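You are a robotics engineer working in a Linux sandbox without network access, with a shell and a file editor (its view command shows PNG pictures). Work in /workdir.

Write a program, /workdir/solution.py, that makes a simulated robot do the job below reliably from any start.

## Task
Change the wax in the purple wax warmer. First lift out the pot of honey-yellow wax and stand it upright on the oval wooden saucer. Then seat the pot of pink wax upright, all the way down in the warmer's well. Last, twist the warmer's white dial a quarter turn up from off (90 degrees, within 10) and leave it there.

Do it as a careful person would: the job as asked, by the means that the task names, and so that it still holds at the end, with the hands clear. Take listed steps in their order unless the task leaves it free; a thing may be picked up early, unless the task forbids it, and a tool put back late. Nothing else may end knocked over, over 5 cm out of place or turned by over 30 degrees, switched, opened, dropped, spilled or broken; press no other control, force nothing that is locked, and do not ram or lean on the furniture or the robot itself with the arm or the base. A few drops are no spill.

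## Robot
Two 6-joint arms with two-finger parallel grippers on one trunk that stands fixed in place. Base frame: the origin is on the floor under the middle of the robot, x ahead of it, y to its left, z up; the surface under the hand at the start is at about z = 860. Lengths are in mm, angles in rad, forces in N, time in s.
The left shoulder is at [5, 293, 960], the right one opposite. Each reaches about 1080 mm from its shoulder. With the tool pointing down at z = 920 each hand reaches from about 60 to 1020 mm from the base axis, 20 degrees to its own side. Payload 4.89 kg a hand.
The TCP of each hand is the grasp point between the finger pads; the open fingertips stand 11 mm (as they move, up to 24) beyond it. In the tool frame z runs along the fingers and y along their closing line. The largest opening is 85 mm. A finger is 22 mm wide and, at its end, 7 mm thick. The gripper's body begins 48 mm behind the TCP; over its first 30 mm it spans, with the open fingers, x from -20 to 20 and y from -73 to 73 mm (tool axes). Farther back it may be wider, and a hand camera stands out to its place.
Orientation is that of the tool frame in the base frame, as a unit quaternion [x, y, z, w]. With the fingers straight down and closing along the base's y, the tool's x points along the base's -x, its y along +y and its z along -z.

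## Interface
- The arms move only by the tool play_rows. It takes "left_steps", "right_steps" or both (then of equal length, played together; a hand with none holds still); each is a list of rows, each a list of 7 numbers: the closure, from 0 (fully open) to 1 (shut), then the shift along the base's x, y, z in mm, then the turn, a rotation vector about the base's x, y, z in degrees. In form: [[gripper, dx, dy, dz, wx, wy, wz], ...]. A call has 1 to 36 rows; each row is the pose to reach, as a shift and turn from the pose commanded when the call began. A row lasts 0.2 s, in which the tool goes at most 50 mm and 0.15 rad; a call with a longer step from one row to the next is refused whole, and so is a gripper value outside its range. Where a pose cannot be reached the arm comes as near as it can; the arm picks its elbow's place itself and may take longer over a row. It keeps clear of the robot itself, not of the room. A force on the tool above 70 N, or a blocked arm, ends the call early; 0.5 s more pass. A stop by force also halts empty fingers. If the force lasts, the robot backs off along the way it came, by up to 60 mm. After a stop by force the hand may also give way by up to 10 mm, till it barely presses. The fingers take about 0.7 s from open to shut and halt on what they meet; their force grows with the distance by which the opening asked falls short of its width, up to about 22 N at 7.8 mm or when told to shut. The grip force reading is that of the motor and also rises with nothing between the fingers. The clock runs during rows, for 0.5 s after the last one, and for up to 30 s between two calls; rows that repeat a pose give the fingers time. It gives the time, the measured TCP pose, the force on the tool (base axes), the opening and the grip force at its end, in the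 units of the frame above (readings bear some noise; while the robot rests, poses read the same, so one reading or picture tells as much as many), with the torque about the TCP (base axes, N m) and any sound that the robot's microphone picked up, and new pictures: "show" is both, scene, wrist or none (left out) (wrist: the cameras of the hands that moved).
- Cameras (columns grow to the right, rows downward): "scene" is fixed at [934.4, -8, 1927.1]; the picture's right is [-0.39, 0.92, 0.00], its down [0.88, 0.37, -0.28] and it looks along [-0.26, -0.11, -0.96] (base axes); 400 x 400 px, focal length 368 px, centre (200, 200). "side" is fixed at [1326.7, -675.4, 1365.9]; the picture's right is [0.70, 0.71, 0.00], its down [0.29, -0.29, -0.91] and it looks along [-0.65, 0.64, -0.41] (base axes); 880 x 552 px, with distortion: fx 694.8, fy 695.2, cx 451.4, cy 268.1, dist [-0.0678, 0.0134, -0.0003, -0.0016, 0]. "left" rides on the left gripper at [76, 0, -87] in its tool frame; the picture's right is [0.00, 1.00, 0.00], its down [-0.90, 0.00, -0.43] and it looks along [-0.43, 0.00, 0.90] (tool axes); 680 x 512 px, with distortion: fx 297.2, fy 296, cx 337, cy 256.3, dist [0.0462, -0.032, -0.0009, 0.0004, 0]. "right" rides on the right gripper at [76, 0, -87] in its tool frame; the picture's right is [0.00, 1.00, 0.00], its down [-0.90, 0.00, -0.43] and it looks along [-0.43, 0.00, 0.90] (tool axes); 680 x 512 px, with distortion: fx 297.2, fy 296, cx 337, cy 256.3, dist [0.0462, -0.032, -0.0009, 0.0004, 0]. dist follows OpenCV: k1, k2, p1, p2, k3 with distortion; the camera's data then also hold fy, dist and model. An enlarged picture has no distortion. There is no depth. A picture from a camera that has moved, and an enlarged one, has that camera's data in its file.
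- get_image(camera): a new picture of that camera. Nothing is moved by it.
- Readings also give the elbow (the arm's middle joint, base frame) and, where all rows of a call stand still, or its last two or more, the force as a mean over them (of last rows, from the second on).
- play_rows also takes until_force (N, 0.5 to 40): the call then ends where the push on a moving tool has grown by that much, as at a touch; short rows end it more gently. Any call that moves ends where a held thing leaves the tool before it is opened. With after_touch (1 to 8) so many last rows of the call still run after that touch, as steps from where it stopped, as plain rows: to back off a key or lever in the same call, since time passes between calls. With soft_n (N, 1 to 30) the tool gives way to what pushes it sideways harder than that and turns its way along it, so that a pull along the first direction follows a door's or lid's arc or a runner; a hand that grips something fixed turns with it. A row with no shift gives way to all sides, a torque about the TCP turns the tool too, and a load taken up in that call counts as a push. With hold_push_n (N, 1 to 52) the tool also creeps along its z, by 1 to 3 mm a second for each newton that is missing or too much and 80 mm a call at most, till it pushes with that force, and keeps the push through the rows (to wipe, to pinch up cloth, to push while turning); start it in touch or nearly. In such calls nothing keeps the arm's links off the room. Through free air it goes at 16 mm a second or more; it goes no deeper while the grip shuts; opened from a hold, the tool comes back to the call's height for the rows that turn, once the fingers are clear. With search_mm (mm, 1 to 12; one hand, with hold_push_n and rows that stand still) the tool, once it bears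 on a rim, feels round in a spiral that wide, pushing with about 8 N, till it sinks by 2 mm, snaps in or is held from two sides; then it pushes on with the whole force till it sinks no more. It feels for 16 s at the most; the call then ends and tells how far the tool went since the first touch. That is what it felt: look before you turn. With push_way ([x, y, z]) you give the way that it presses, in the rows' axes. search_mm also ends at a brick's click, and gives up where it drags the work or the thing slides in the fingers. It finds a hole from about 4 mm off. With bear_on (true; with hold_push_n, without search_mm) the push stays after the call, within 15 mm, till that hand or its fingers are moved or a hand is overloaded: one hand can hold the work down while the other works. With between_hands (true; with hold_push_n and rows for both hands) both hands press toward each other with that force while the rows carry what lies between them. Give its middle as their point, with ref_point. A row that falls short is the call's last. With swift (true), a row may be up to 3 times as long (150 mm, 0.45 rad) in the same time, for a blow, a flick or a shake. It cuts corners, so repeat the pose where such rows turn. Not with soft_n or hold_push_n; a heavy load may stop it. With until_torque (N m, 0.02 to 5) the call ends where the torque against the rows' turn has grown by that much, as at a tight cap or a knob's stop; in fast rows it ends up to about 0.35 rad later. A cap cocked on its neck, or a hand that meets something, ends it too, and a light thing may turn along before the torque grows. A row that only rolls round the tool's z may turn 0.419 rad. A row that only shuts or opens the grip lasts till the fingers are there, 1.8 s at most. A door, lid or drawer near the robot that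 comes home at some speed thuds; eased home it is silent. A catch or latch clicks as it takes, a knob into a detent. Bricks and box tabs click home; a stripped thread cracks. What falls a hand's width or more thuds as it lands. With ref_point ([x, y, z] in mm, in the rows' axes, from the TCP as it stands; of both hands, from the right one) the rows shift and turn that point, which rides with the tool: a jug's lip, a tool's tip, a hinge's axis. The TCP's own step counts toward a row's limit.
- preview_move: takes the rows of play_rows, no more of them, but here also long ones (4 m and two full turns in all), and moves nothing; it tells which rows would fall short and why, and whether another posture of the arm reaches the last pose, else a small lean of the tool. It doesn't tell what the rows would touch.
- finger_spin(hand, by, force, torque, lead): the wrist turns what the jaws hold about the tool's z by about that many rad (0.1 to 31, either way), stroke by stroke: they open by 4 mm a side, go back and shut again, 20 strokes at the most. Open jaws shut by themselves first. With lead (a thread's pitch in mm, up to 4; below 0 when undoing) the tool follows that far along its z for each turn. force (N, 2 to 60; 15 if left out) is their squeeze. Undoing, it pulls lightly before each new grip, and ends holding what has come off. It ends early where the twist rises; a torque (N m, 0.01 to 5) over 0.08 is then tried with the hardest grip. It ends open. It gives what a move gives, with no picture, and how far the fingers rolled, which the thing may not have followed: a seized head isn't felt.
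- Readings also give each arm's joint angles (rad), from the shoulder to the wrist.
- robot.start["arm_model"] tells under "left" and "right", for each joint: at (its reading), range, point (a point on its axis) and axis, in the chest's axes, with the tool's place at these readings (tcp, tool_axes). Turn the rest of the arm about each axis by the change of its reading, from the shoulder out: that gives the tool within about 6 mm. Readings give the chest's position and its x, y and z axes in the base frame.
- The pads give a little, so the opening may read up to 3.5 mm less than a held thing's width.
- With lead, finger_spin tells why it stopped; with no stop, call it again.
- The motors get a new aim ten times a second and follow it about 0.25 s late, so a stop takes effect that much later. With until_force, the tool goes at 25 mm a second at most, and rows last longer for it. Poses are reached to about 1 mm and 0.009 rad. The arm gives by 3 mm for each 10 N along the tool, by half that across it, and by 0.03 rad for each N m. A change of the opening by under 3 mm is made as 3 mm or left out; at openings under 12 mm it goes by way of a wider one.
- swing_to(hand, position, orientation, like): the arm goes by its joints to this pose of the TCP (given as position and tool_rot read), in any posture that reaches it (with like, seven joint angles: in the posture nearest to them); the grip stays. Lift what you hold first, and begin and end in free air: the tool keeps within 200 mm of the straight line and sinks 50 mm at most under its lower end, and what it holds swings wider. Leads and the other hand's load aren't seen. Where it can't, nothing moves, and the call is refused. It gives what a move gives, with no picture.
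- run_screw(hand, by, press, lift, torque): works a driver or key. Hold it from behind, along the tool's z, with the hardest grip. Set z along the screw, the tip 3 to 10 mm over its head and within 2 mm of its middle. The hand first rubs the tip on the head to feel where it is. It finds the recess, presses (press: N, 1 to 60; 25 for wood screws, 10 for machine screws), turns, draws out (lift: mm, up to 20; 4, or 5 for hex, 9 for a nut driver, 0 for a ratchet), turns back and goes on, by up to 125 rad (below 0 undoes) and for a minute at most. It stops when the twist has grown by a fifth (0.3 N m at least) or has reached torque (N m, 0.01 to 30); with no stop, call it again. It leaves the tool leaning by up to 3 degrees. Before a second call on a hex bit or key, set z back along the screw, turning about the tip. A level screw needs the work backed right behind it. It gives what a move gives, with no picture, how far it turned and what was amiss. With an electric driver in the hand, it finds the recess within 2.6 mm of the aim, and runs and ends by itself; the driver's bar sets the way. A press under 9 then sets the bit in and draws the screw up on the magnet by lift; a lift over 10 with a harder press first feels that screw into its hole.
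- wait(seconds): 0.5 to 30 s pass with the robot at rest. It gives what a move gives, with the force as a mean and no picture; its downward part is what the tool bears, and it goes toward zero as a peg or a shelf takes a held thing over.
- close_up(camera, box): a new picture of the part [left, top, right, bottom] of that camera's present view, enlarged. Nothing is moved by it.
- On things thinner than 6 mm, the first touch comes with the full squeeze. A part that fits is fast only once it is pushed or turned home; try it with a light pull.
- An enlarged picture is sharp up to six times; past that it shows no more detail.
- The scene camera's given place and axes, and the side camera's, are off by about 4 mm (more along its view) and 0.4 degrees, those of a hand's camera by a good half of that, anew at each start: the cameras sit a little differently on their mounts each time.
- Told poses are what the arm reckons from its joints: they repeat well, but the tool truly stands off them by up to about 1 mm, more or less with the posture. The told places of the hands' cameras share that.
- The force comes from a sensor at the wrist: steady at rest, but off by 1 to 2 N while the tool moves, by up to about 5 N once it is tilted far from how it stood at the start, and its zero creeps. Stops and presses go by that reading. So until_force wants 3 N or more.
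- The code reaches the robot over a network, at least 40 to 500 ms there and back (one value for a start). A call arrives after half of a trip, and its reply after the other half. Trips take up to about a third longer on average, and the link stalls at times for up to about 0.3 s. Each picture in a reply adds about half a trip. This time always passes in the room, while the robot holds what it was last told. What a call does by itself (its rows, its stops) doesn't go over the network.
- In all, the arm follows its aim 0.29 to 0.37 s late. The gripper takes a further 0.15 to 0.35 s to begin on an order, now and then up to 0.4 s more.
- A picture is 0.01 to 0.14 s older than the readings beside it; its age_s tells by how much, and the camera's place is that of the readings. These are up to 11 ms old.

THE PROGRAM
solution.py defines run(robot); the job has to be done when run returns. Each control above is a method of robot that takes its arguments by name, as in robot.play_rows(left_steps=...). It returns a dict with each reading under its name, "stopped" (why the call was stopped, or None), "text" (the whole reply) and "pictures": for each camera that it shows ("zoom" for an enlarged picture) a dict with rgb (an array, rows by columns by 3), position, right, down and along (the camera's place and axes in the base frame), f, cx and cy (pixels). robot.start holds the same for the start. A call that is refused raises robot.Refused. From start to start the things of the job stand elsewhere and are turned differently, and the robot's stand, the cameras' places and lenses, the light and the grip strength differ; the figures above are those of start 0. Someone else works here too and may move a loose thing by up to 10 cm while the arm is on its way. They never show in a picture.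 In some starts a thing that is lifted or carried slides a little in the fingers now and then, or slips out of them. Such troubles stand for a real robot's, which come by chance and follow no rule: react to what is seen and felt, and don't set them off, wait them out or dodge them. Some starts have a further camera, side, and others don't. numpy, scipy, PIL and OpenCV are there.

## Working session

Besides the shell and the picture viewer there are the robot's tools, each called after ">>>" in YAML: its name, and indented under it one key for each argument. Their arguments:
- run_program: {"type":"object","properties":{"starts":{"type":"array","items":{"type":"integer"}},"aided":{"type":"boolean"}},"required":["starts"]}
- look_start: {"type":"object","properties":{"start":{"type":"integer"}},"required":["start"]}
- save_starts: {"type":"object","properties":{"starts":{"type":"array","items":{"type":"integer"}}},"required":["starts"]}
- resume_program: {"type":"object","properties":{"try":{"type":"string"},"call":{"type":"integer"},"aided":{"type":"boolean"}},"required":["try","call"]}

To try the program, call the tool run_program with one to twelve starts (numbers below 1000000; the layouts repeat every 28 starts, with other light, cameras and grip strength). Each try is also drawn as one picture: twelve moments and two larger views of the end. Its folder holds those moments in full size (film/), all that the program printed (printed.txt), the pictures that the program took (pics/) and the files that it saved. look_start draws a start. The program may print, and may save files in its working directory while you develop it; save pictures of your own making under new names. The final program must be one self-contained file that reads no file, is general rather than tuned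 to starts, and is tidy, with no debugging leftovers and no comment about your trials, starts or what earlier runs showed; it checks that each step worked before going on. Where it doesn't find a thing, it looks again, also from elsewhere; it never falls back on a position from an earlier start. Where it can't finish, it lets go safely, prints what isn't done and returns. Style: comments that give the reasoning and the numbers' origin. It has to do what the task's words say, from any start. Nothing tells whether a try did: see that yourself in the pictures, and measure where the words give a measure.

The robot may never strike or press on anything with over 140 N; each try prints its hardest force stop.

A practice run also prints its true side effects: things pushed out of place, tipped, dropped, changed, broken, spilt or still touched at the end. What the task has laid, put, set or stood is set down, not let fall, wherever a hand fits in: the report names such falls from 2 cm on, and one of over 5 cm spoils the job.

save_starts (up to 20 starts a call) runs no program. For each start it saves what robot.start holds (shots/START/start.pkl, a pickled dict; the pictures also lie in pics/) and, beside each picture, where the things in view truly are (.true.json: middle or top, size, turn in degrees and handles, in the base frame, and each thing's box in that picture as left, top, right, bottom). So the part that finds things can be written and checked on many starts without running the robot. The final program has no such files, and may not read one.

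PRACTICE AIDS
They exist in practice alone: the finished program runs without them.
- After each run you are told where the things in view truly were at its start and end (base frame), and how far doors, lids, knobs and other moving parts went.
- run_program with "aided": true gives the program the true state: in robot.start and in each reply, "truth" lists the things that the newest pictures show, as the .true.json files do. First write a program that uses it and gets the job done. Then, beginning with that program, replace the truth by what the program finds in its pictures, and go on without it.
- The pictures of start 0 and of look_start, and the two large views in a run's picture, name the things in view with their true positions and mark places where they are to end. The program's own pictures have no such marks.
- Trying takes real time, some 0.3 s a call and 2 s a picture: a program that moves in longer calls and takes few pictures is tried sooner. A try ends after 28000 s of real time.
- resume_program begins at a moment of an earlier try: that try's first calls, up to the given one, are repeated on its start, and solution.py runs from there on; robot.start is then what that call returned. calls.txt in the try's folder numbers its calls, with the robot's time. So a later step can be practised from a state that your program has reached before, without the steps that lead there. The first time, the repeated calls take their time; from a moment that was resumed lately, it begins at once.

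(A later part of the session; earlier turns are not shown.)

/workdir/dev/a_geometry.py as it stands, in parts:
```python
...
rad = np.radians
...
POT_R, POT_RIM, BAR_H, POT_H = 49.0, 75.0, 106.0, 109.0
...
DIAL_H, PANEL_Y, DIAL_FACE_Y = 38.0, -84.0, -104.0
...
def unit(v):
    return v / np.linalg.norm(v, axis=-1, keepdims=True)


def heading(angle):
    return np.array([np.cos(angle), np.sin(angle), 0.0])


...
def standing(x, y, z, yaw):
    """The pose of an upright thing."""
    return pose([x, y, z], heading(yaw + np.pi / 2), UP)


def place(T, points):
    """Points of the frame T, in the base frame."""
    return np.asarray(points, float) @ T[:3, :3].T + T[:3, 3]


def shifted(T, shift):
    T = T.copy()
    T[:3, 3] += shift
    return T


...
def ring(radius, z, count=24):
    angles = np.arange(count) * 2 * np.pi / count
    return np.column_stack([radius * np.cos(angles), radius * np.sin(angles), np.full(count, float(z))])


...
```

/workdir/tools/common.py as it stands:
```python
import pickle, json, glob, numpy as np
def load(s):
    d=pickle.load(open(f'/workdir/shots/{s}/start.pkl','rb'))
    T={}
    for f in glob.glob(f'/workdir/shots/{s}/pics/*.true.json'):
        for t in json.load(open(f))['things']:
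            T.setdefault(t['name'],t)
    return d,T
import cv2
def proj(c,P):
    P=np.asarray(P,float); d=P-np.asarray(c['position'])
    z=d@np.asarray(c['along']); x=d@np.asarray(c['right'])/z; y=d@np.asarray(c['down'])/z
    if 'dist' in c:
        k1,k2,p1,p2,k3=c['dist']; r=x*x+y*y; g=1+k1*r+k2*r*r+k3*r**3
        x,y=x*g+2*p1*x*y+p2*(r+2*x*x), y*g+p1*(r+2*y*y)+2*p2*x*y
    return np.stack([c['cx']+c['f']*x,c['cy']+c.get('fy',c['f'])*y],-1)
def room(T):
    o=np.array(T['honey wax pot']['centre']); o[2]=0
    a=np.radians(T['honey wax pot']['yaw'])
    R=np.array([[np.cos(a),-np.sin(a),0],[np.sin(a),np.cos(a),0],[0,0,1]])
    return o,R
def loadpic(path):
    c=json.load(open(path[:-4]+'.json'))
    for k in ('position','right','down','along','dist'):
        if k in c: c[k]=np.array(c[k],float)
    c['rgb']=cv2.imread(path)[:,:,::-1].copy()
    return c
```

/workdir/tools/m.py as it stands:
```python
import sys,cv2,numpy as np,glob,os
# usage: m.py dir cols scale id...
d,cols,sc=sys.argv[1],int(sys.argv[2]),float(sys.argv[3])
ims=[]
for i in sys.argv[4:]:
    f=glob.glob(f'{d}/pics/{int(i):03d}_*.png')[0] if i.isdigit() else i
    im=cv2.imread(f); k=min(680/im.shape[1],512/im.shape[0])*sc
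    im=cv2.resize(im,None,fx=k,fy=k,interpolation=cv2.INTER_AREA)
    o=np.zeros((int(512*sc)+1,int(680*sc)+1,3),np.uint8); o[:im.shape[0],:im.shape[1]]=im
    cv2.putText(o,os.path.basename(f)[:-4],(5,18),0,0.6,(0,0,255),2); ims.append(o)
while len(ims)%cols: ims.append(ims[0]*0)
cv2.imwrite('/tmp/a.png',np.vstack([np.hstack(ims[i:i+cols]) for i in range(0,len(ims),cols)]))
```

View /tmp/a.png

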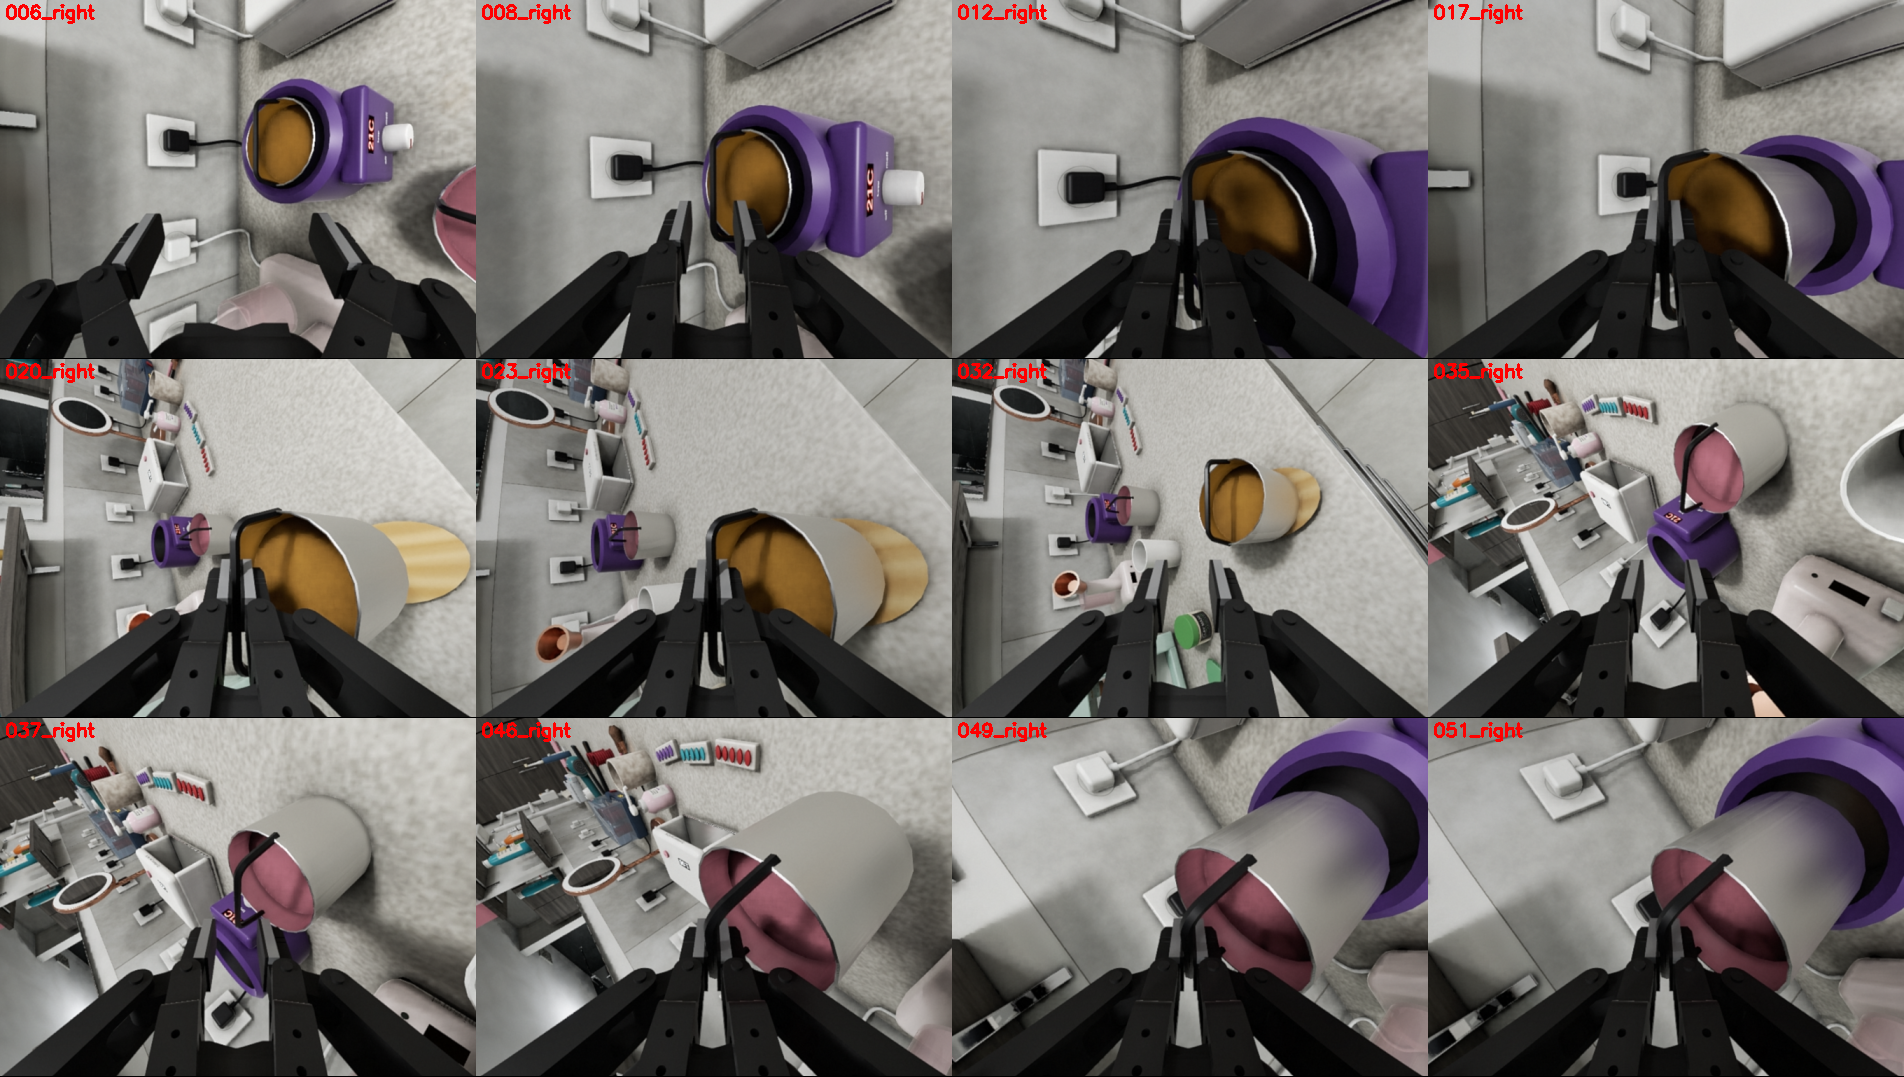

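```bash
cd /workdir; python - <<'E'
import sys; sys.path.insert(0,'tools')
from common import *
d,T=load(2)
for n,t in T.items(): print({k:v for k,v in t.items() if k not in('box',)})
print(d['pictures']['right'].keys())
E
python - <<'E'
import cv2,numpy as np
a=cv2.imread('/workdir/runs/005_start2/pics/006_right.png')[90:310,320:620]
b=cv2.imread('/workdir/runs/005_start2/pics/032_right.png')[90:310,280:580]
c=cv2.imread('/workdir/runs/005_start2/pics/060_right.png')[60:280,200:500]
e=cv2.imread('/workdir/runs/005_start2/pics/074_right.png')[60:280,200:500]
f=lambda x:cv2.resize(x,None,fx=3,fy=3,interpolation=cv2.INTER_CUBIC)
cv2.imwrite('/tmp/a.png',np.vstack([np.hstack([f(a),f(b)]),np.hstack([f(c),f(e)])]))
E
```

```text
{'name': 'honey wax pot', 'centre': [1068.0, -148.0, 948.0], 'size': [103.0, 98.0, 109.0], 'yaw': -45.0, 'tilt': 0, 'foot_top_z': [894.0, 1003.0]}
{'name': 'soap saucer', 'centre': [564.0, -279.0, 864.0], 'size': [134.0, 94.0, 9.0], 'yaw': -153.0, 'tilt': 0, 'foot_top_z': [860.0, 869.0]}
{'name': 'rose wax pot', 'centre': [895.0, -223.0, 915.0], 'size': [103.0, 98.0, 109.0], 'yaw': -150.0, 'tilt': 0, 'foot_top_z': [860.0, 969.0]}
{'name': 'wax warmer well', 'top': [1068.0, -148.0, 894.0], 'size': [104.0, 104.0], 'yaw': -45.0}
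{'name': 'wax warmer dial', 'centre': [1001.0, -215.0, 898.0], 'handles': [[1000.0, -216.0, 898.0]], 'moves': 'turns', 'axis': [0.71, 0.71, 0.0], 'pivot': [1008.0, -208.0, 898.0], 'now': 0.0, 'shut_open': [0.0, 180.0]}
{'name': 'skin care fridge door', 'centre': [655.0, 103.0, 991.0], 'handles': [[680.0, 22.0, 990.0]], 'moves': 'turns', 'axis': [0.0, 0.0, -1.0], 'pivot': [578.0, 165.0, 860.0], 'now': 0.0, 'shut_open': [0.0, 110.0]}
{'name': 'jade face stone', 'centre': [570.0, 26.0, 864.0], 'size': [81.0, 56.0, 8.0], 'yaw': -30.0, 'tilt': 0, 'foot_top_z': [860.0, 868.0]}
{'name': 'clay mask jar cap', 'centre': [636.0, -42.0, 902.0], 'size': [57.0, 56.0, 13.0], 'yaw': -45.0, 'tilt': 0, 'foot_top_z': [895.0, 908.0]}
{'name': 'clay mask jar', 'centre': [636.0, -42.0, 882.0], 'size': [56.0, 56.0, 45.0], 'yaw': -45.0, 'tilt': 0, 'foot_top_z': [860.0, 905.0]}
{'name': 'skin care fridge', 'centre': [739.0, 187.0, 995.0], 'size': [200.0, 210.0, 270.0], 'yaw': -45.0, 'tilt': 0, 'foot_top_z': [860.0, 1130.0]}
dict_keys(['position', 'right', 'down', 'along', 'f', 'cx', 'cy', 'fy', 'dist', 'model', 'age_s', 'rgb'])
```

View /tmp/a.png

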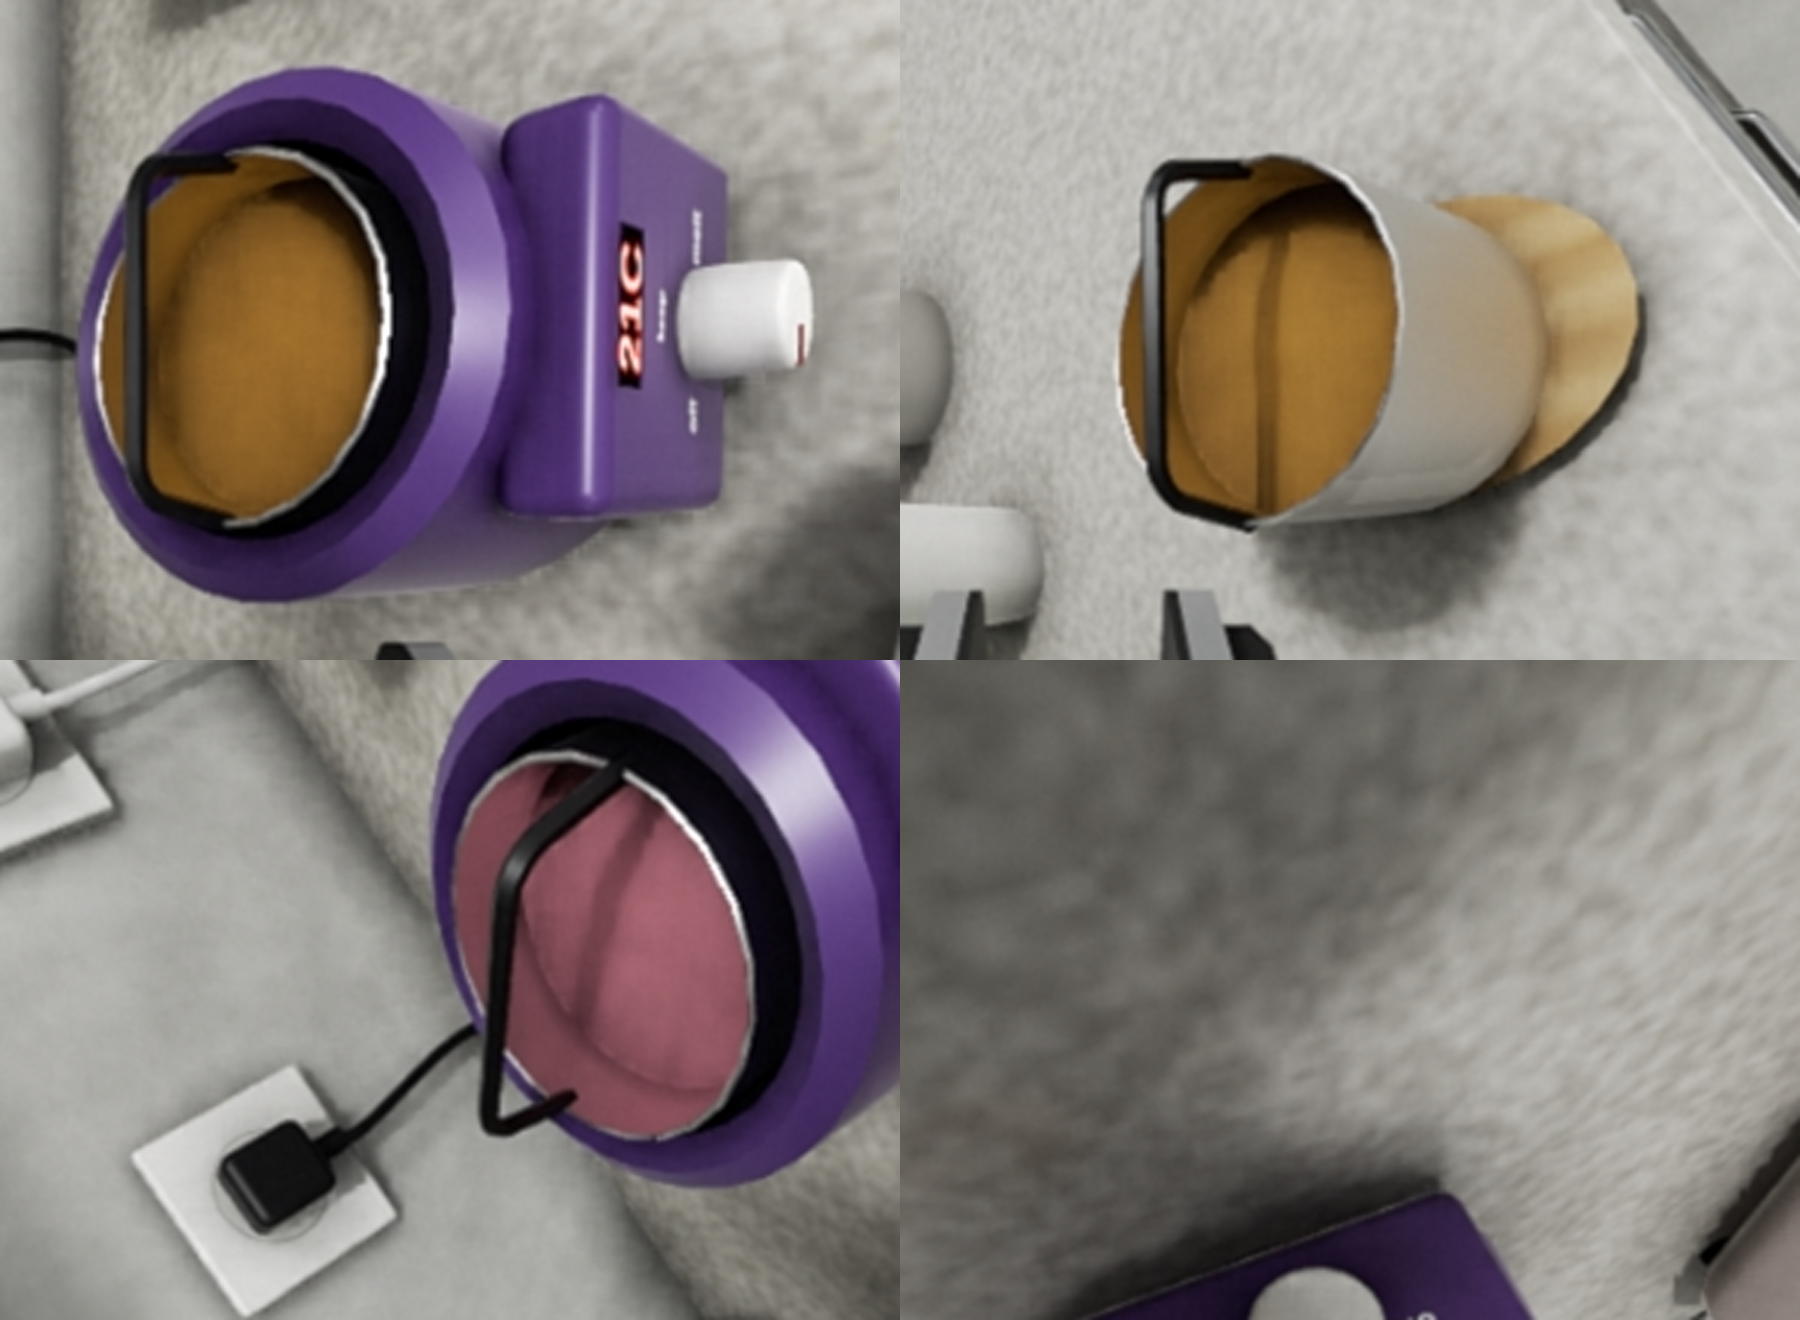

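```bash
cd /workdir; cat > tools/data.py <<'E'
import json,glob,os,numpy as np
from common import loadpic
NAMES={'honey wax pot':'honey','rose wax pot':'pink','soap saucer':'saucer','wax warmer':'warmer'}
def frames(d):
    """(tag, picture path, tool pose, width, truth poses) for a logged run"""
    log=json.load(open(d+'/log.json'))
    pics=[p for p in sorted(glob.glob(d+'/pics/*.png')) if not os.path.basename(p).startswith('000')]
    known={}; out=[]
    for e,p in zip(log,pics):
        for t in e['truth']:
            known[t['name']]=t
        out.append(dict(tag=e['tag'],path=p,T=np.array(e['T']),w=e['w'],truth=dict(known),seen={t['name'] for t in e['truth']}))
    return out
E
python - <<'E'
import sys; sys.path.insert(0,'/workdir/tools')
from data import *
for s in (2,22):
    F=frames(f'/workdir/runs/005_start{s}')
    print(len(F),[(f['tag'],os.path.basename(f['path'])[:5]) for f in F])
print(F[4]['truth'].keys()); print(F[4]['truth']['wax warmer'])
E
python tools/m.py runs/005_start2 3 0.9 62 64 68 71 74 $(ls runs/005_start2/pics/*.png | tail -1)
```

```text
31 [('zoom warmer', '001_z'), ('zoom pink', '002_z'), ('zoom saucer', '003_z'), ('honey view', '006_r'), ('honey pre', '008_r'), ('honey shut', '012_r'), ('honey up', '014_r'), ('honey lifted', '017_r'), ('honey over', '020_r'), ('honey low', '023_r'), ('honey down', '027_r'), ('honey released', '032_r'), ('pink view', '035_r'), ('pink pre', '037_r'), ('pink shut', '041_r'), ('pink up', '044_r'), ('pink lifted', '046_r'), ('pink over', '049_r'), ('pink low', '051_r'), ('pink down', '055_r'), ('pink released', '060_r'), ('dial far', '062_r'), ('dial pre', '064_r'), ('dial shut', '068_r'), ('dial turned', '071_r'), ('dial open', '074_r'), ('dial pre', '077_r'), ('dial shut', '080_r'), ('dial turned', '083_r'),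 ('dial open', '086_r'), ('end', '089_r')]
20 [('zoom warmer', '001_z'), ('zoom pink', '002_z'), ('zoom saucer', '003_z'), ('honey view', '006_r'), ('honey pre', '008_r'), ('honey shut', '012_r'), ('honey up', '015_r'), ('honey lifted', '017_r'), ('honey over', '020_r'), ('honey low', '023_r'), ('honey down', '027_r'), ('honey released', '032_r'), ('pink view', '035_r'), ('pink pre', '037_r'), ('pink shut', '041_r'), ('pink up', '043_r'), ('pink lifted', '046_r'), ('pink over', '048_r'), ('lost', '051_r'), ('lost', '052_s')]
dict_keys(['honey wax pot', 'soap saucer', 'rose wax pot', 'wax warmer well', 'wax warmer dial', 'skin care fridge door', 'jade face stone', 'clay mask jar cap', 'facial steamer nozzle', 'wax warmer', 'facial steamer', 'facial steamer switch', 'lipstick', 'wax warmer plug', 'filling cup', 'facial steamer plug', 'lipstick cap', 'wax warmer cord', 'nail polish bottle', 'press-on nail', 'facial steamer cord'])
{'name': 'wax warmer', 'centre': [1064.0, -152.0, 909.0], 'size': [148.0, 158.0, 99.0], 'yaw': -45.0, 'tilt': 0, 'foot_top_z': [860.0, 959.0]}
```

View /tmp/a.png

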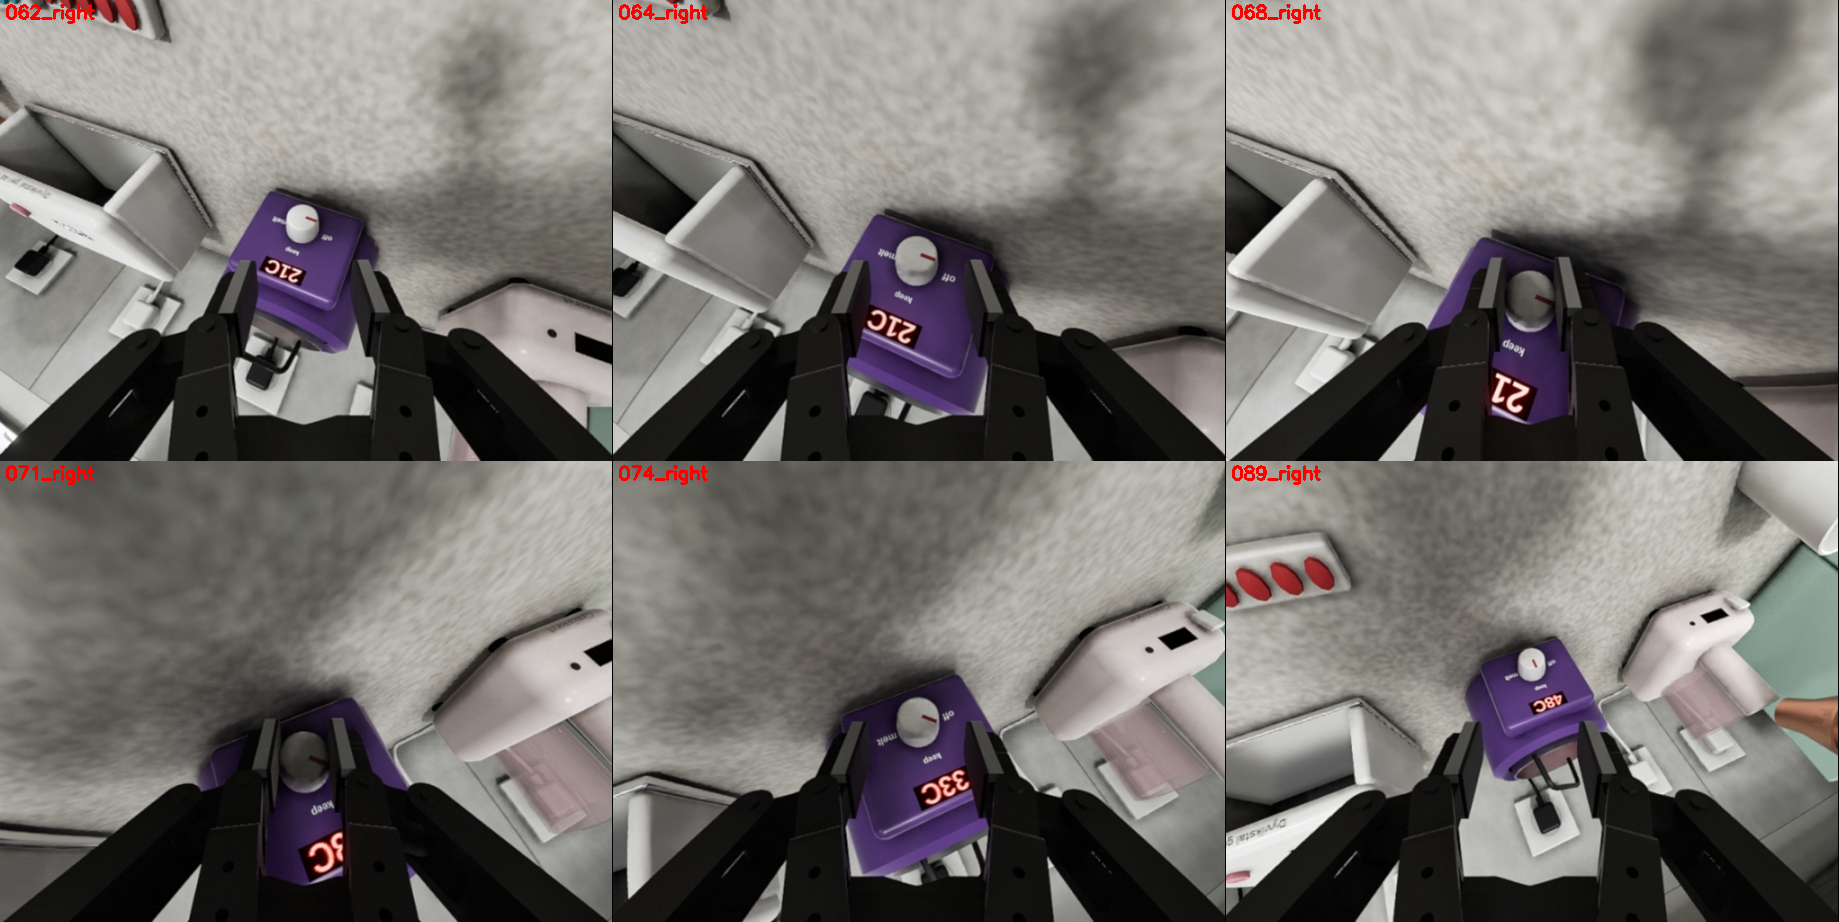

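```bash
cd /workdir/dev; cat > d_vision.py <<'E'


class View:
    """A picture without distortion, its camera, and the shades in which the things stand out."""

    def __init__(self, picture):
        self.eye = np.array(picture['position'], float)
        self.axes = np.array([picture[axis] for axis in ('right', 'down', 'along')], float)
        self.focal = np.array([picture['f'], picture.get('fy', picture['f'])], float)
        self.centre = np.array([picture['cx'], picture['cy']]) - 0.5
        rgb = np.ascontiguousarray(picture['rgb'], np.uint8)
        self.size = np.array(rgb.shape[1::-1])
        if picture.get('dist') is not None:
            lens = np.vstack([np.column_stack([np.diag(self.focal), self.centre]), [0, 0, 1]])
            maps = cv2.initUndistortRectifyMap(lens, np.array(picture['dist'], float), None, lens, rgb.shape[1::-1], cv2.CV_32FC1)
            rgb = cv2.remap(rgb, *maps, cv2.INTER_LINEAR, borderMode=cv2.BORDER_REPLICATE)
        rgb = cv2.GaussianBlur(rgb.astype(np.float32), (0, 0), 0.6)
        some = rgb[::6, ::6].reshape(-1, 3) + 1
        grey = some[(some.min(1) > 0.7 * some.max(1)) & (some.min(1) > 50)]
        if len(grey) > 100:
            rgb *= np.median(grey.mean(1, keepdims=True) / grey, axis=0)
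        self.rgb = rgb
        r, g, b = cv2.split(rgb)
        low, high = np.minimum(np.minimum(r, g), b), np.maximum(np.maximum(r, g), b)
        self.shades = {
            'white': np.log(low + 25) / 0.5,
            'wax': -np.log(low + 25) / 0.5,
            'black': -np.log(high + 25) / 0.5,
            'purple': (b - g) / (high + 25) / 0.2,
            'well': (np.minimum(g, r) - b) / (high + 25) / 0.2,
            'wood': (r - b) / (high + 25) / 0.2,
        }

    def depth(self, P):
        return (P - self.eye) @ self.axes[2]

    def pixels(self, P):
        Q = (P - self.eye) @ self.axes.T
        return self.centre + self.focal * Q[..., :2] / np.maximum(Q[..., 2:], 1)

    def rays(self, uv):
        flat = (uv - self.centre) / self.focal
        return flat @ self.axes[:2] + self.axes[2]

    def on_level(self, uv, z):
        rays = self.rays(uv)
        return self.eye + rays * (z - self.eye[2]) / np.minimum(rays[..., 2:], -1e-3)

    def inside(self, uv, border=2):
        return np.all((uv >= border) & (uv < self.size - 1 - border), axis=-1)

    def sample(self, shade, uv):
        return cv2.remap(self.shades[shade], uv.astype(np.float32), None, cv2.INTER_LINEAR, borderMode=cv2.BORDER_REPLICATE)


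def rod(a, b, radius):
    a, b = np.array(a, float), np.array(b, float)
    u = unit(np.cross(b - a, [0, 1, 0]))
    section = ring(radius, 0, 8)[:, :2] @ np.array([u, [0, 1, 0]])
    return np.vstack([a + section, b + section])


def block(x0, x1, y0, y1, z0, z1):
    return np.array(list(itertools.product((x0, x1), (y0, y1), (z0, z1))), float)


def make_shapes(D):
    bail = [(-D['leg_x'], 0, D['leg_z']), (-D['knee_x'], 0, D['bar_z']), (D['knee_x'], 0, D['bar_z']), (D['leg_x'], 0, D['leg_z'])]
    disc = lambda radius, y: ring(radius, y, 16)[:, [0, 2, 1]] + [0, 0, DIAL_H]
    pot = {
        'mouth': (ring(D['mouth_r'], D['mouth_z'], 32), 'wax', ('leg', 'bar', 'other leg')),
        'leg': (rod(*bail[:2], D['rod']), 'black', ('bar',)),
        'bar': (rod(*bail[1:3], D['rod']), 'black', ('leg', 'other leg')),
        'other leg': (rod(*bail[2:], D['rod']), 'black', ('bar',)),
    }
    warmer = {
        'body': (np.vstack([ring(D['foot_r'], D['foot_z'], 32), ring(D['body_r'], D['body_z'], 32), ring(D['crest_r'], D['crest_z'], 32)]), 'purple', ('panel', 'dial')),
        'panel': (block(-D['panel_x'], D['panel_x'], D['panel_y'], -55, D['panel_z0'], D['panel_z1']), 'purple', ('body', 'dial')),
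        'well': (ring(D['well_r'], D['well_z'], 32), 'well', ()),
        'dial': (np.vstack([disc(D['dial_r0'], D['dial_y0']), disc(D['dial_r1'], D['dial_y1'])]), 'white', ()),
    }
    saucer = {'top': (ring(1, D['saucer_z'], 32) * [D['saucer_a'], D['saucer_b'], 1], 'wood', ())}
    return dict(honey=pot, pink=pot, warmer=warmer, saucer=saucer)


DIMS = dict(leg_x=49, leg_z=72, knee_x=35, bar_z=106, rod=3, mouth_r=47.5, mouth_z=75,
            foot_r=73, foot_z=4, body_r=74, body_z=90, crest_r=62, crest_z=99, panel_x=42, panel_y=-83, panel_z0=5, panel_z1=88,
            well_r=52, well_z=94, dial_r0=14.5, dial_y0=-85, dial_r1=13, dial_y1=-104, saucer_z=9, saucer_a=67, saucer_b=47)
SHAPES = make_shapes(DIMS)


def hull(view, P):
    """The corners of a convex part's outline in the picture, counterclockwise, as points of the part."""
    return P[cv2.convexHull(view.pixels(P).astype(np.float32), returnPoints=False)[:, 0]]


def within(uv, corners, grown):
    """Which pixels lie in the convex polygon, grown by so many pixels."""
    sides = np.roll(corners, -1, axis=0) - corners
    outward = sides[:, ::-1] * [1, -1] / (np.linalg.norm(sides, axis=1, keepdims=True) + 1e-9)
    return np.all(uv @ outward.T - np.sum(corners * outward, 1) < grown, axis=1)


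def outline(view, shape, T, covers, spacing=4.0):
    """Per part: its shade, visible points on its outline, and their outward directions in the picture."""
    hulls = {part: hull(view, place(T, points)) for part, (points, _, _) in shape.items()}
    edges = {}
    for part, (_, shade, neighbours) in shape.items():
        corners = hulls[part]
        sides = np.roll(corners, -1, axis=0) - corners
        ends = np.r_[0, np.cumsum(np.linalg.norm(sides, axis=1))]
        marks = np.arange(spacing / 2, ends[-1], spacing)
        k = np.searchsorted(ends, marks) - 1
        P = corners[k] + sides[k] * ((marks - ends[k]) / (ends[k + 1] - ends[k]))[:, None]
        uv = view.pixels(P)
        outward = view.pixels(P + unit(sides[k])) - uv
        outward = outward[:, ::-1] * [1, -1] / (np.linalg.norm(outward, axis=1, keepdims=True) + 1e-9)
        seen = view.inside(uv) & (view.depth(P) > 30)
        for other in neighbours:
            seen &= ~within(uv, view.pixels(hulls[other]), 1.5)
        for cover in covers:
            seen &= ~within(uv, cover, 3)
        if seen.any():
            edges[part] = shade, P[seen], outward[seen]
    return edges


def nearest_edges(view, shade, P, outward, reach):
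    """How far outside each point the picture's best edge lies (pixels), and how strong it is (0 to 1)."""
    step = max(0.5, reach / 12)
    offsets = np.arange(-np.ceil(reach / step) - 2, np.ceil(reach / step) + 3) * step
    profile = view.sample(shade, view.pixels(P)[:, None] + outward[:, None] * offsets[:, None])
    drop = profile[:, :-4] + profile[:, 1:-3] - profile[:, 3:-1] - profile[:, 4:]
    offsets = offsets[2:-2]
    best = np.argmax((np.sqrt(np.maximum(drop, 0)) * (1 - 0.5 * (offsets / offsets[-1]) ** 2))[:, 1:-1], axis=1) + 1
    before, peak, after = (drop[np.arange(len(P)), best + k] for k in (-1, 0, 1))
    between_samples = np.clip((after - before) / np.maximum(4 * peak - 2 * before - 2 * after, 1e-6), -1, 1)
    return offsets[best] + step * between_samples, np.clip(peak, 0, 1)
E
cat > ../tools/dv.py <<'E'
import sys; sys.path.insert(0,'/workdir/tools')
from common import *
from data import *
import os
for part in os.environ.get('PARTS','a_geometry b_arm d_vision').split():
    exec(compile(open(f'/workdir/dev/{part}.py').read(),part,'exec'))
def truth_poses(tr):
    o={}
    for n,k in NAMES.items():
        t=tr.get(n)
        if not t: continue
        if k=='warmer': o[k]=shifted(standing(*t['centre'][:2],860,rad(t['yaw'])),5*heading(rad(t['yaw']+90)))
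        else: o[k]=standing(*t['centre'][:2],860 if k=='saucer' else t['foot_top_z'][0],rad(t['yaw']))
    return o
def draw(view,edgesets,scale=3,box=None):
    im=cv2.resize(np.clip(view.rgb,0,255).astype(np.uint8)[:,:,::-1],None,fx=scale,fy=scale,interpolation=cv2.INTER_CUBIC)
    allp=[]
    for edges in edgesets:
        for part,(shade,P,n) in edges.items():
            for p,m in zip((view.pixels(P)+.5)*scale-.5,n):
                cv2.circle(im,(int(round(p[0])),int(round(p[1]))),1,(0,255,0),-1); allp.append(p)
                cv2.line(im,tuple(np.round(p).astype(int)),tuple(np.round(p+4*m).astype(int)),(0,0,255),1)
    if box and allp:
        allp=np.array(allp); c=(allp.min(0)+allp.max(0))/2; h=max((allp.max(0)-allp.min(0)).max()/2+20,60)
        M=np.array([[box/2/h,0,box/2-c[0]*box/2/h],[0,box/2/h,box/2-c[1]*box/2/h]])
        im=cv2.warpAffine(im,M,(box,box),flags=cv2.INTER_AREA)
    return im
def sheet(ims,cols,path='/tmp/a.png'):
    while len(ims)%cols: ims.append(ims[0]*0)
    cv2.imwrite(path,np.vstack([np.hstack(ims[i:i+cols]) for i in range(0,len(ims),cols)]))
E
cat > /tmp/t.py <<'E'
exec(open('/workdir/tools/dv.py').read())
F=frames('/workdir/runs/005_start2'); ims=[]
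for tag,names in (('honey view',['warmer','honey']),('honey over',['honey','saucer']),('pink view',['pink','warmer']),('pink over',['pink','warmer']),('dial far',['warmer']),('zoom warmer',['warmer','honey'])):
    f=[f for f in F if f['tag']==tag][0]; v=View(loadpic(f['path'])); th=truth_poses(f['truth'])
    ims.append(draw(v,[outline(v,SHAPES[n],th[n],[]) for n in names],box=640))
sheet(ims,3)
E
python /tmp/t.py
```

```text
Traceback (most recent call last):
  File "/tmp/t.py", line 5, in <module>
    ims.append(draw(v,[outline(v,SHAPES[n],th[n],[]) for n in names],box=640))
                                           ~~^^^
KeyError: 'warmer'
```

View /tmp/a.png

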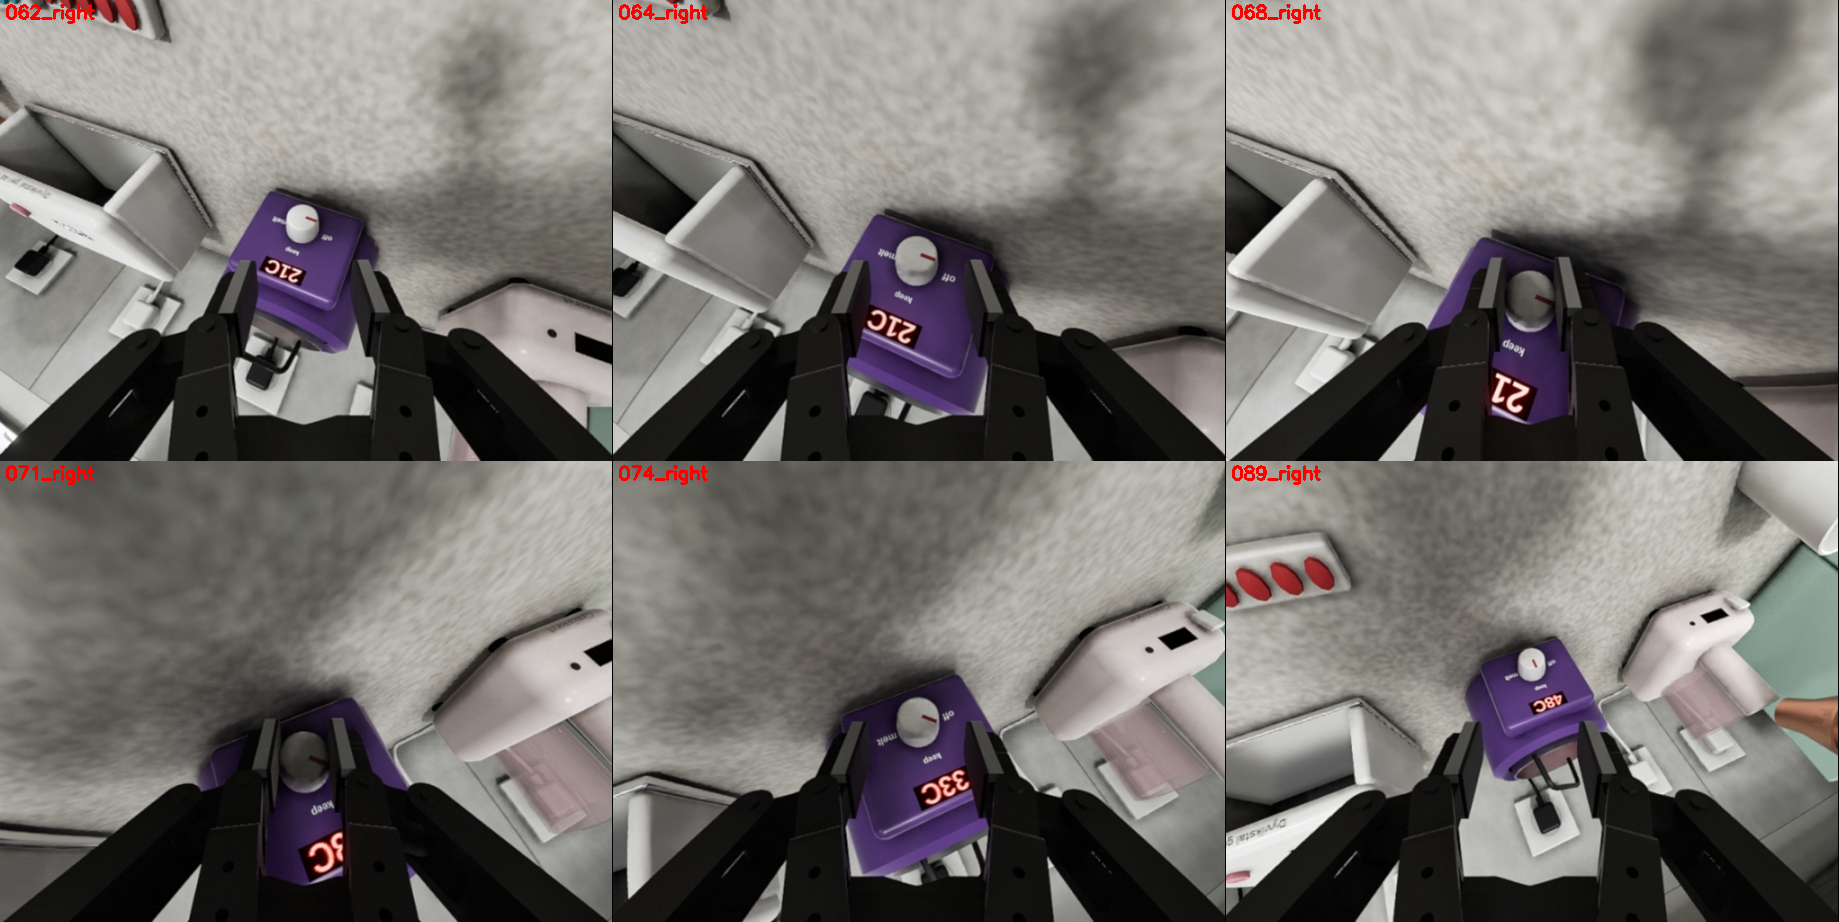

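```bash
cd /workdir; python - <<'E'
s=open('tools/dv.py').read()
s=s.replace("    return o\n","    t=tr.get('wax warmer well')\n    if t: o['warmer']=standing(*t['top'][:2],860,rad(t['yaw']))\n    return o\n",1)
open('tools/dv.py','w').write(s)
s=open('tools/data.py').read()
s=s.replace("    known={}; out=[]\n","    known={}; out=[]\n    for e in log[::-1]:\n        for t in e['truth']: known[t['name']]=t\n")
open('tools/data.py','w').write(s)
E
python /tmp/t.py
```

```text
(no output)
```

View /tmp/a.png

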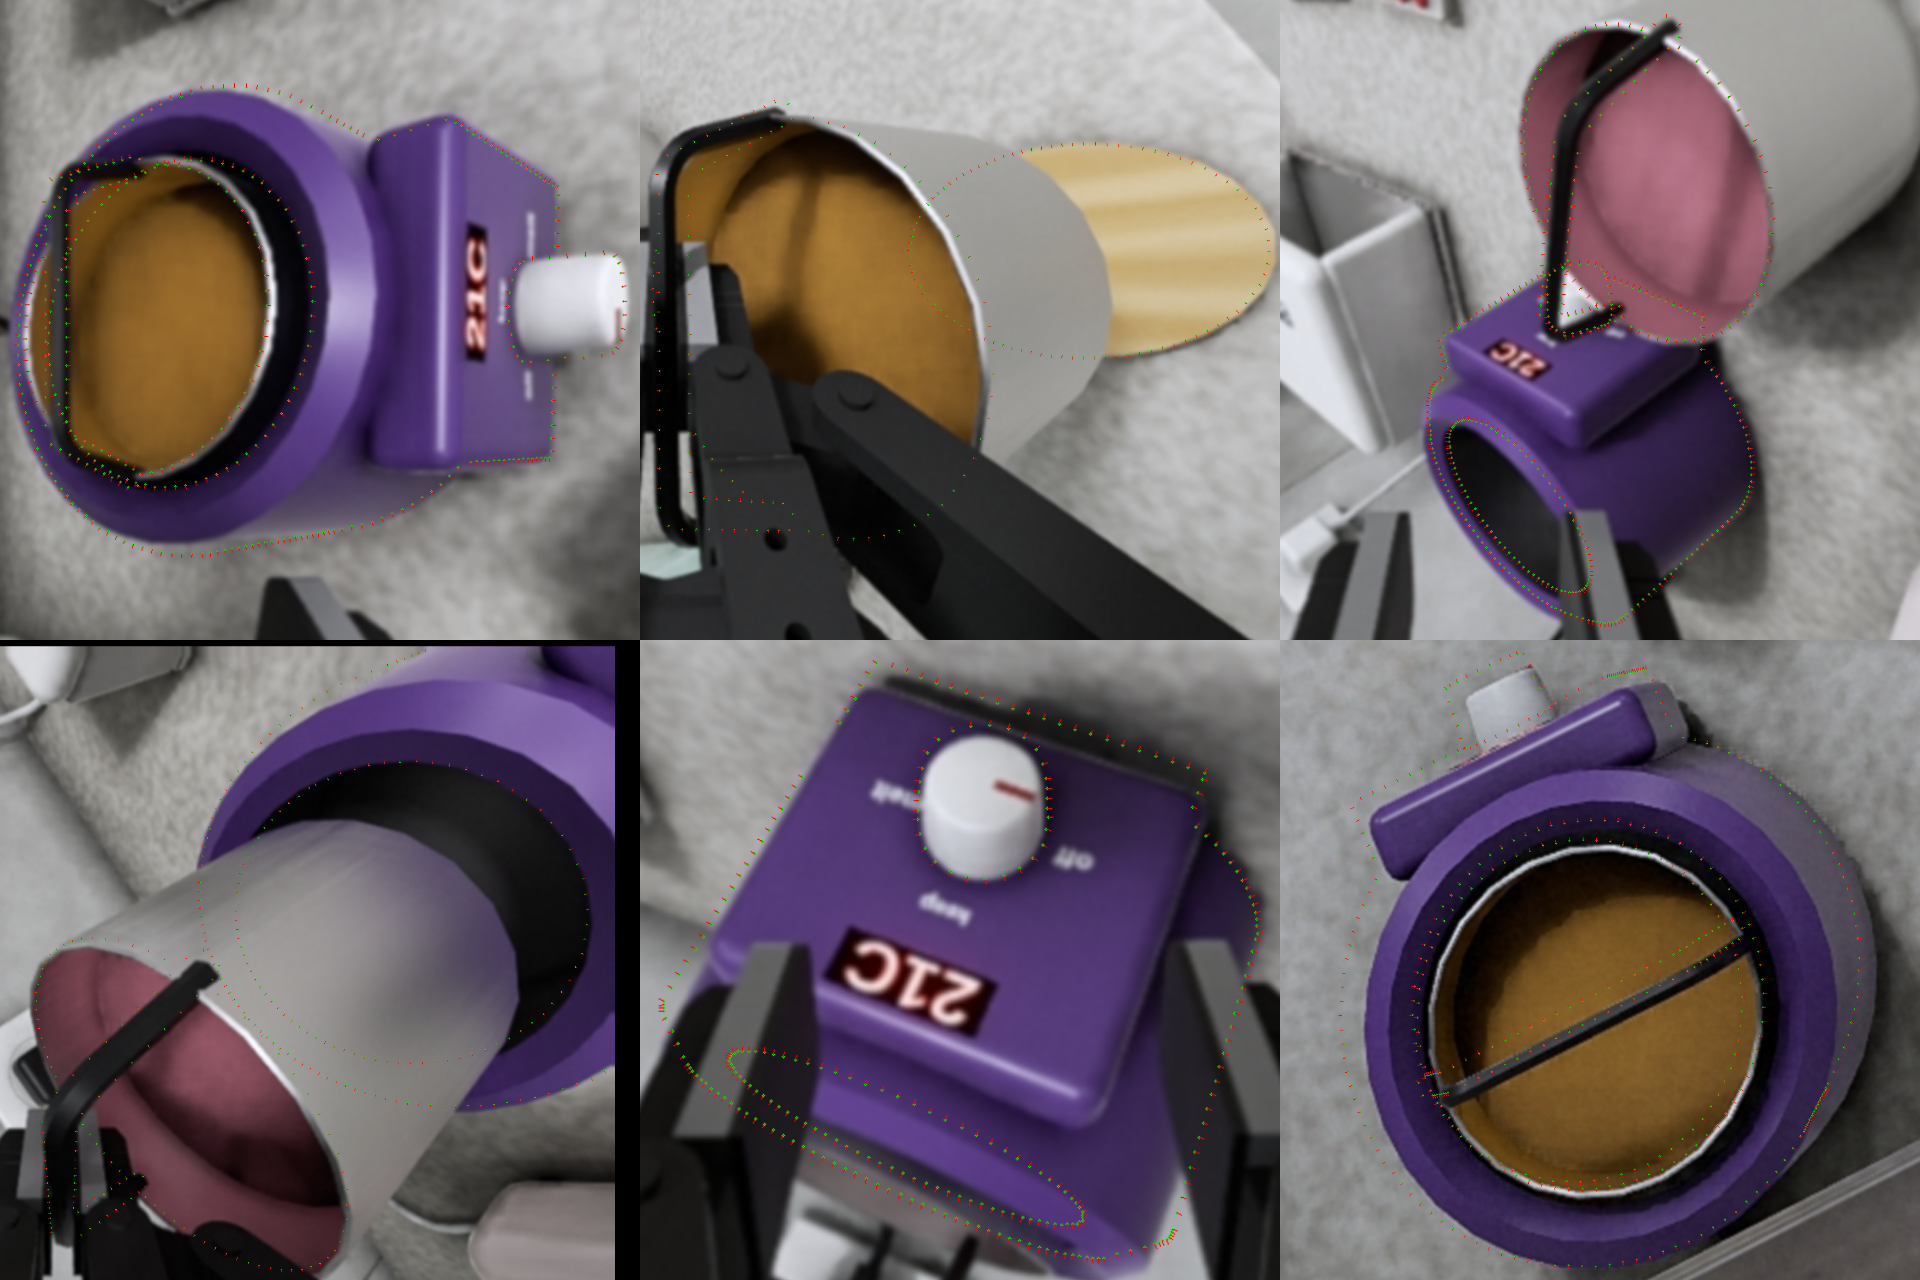

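```bash
cd /workdir/dev; cat >> d_vision.py <<'E'


def hand_parts(T, opening):
    """The fingers and the palm as convex parts, for what they hide from the hand's camera."""
    half = opening / 2
    tip = 25 - 13 * (opening / 85) ** 3
    parts = [block(-38, 38, -42, 42, -80, -60)]
    for s in (-1, 1):
        parts.append(block(-12, 12, s * half, s * (half + 9), tip - 40, tip))
        parts.append(block(-8, 8, s * half, s * (half + 16), tip - 40, tip - 8))
        parts.append(np.vstack([block(-16, 16, s * half, s * (half + 32), tip - 60, tip - 42), block(-21, 21, s * 10, s * 72, -75, -60)]))
    return [place(T, part) for part in parts]


POT_BODY = np.vstack([ring(POT_R + 1, z) for z in (0, POT_RIM)])
E
cat > /tmp/t.py <<'E'
exec(open('/workdir/tools/dv.py').read())
F=frames('/workdir/runs/005_start2'); ims=[]
for tag in ('honey view','honey over','pink view','pink over','dial pre','dial shut'):
    f=[f for f in F if f['tag']==tag][0]; v=View(loadpic(f['path'])); th=truth_poses(f['truth'])
    im=np.clip(v.rgb*1.0,0,255); im=(255*(im/255)**0.6).astype(np.uint8)[:,:,::-1].copy()
    for p in hand_parts(f['T'],f['w']):
        cv2.polylines(im,[np.round(np.clip(v.pixels(hull(v,p)),-5000,5000)).astype(np.int32)],True,(0,255,0),1)
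    ims.append(im)
sheet(ims,3)
E
python /tmp/t.py
```

```text
(no output)
```

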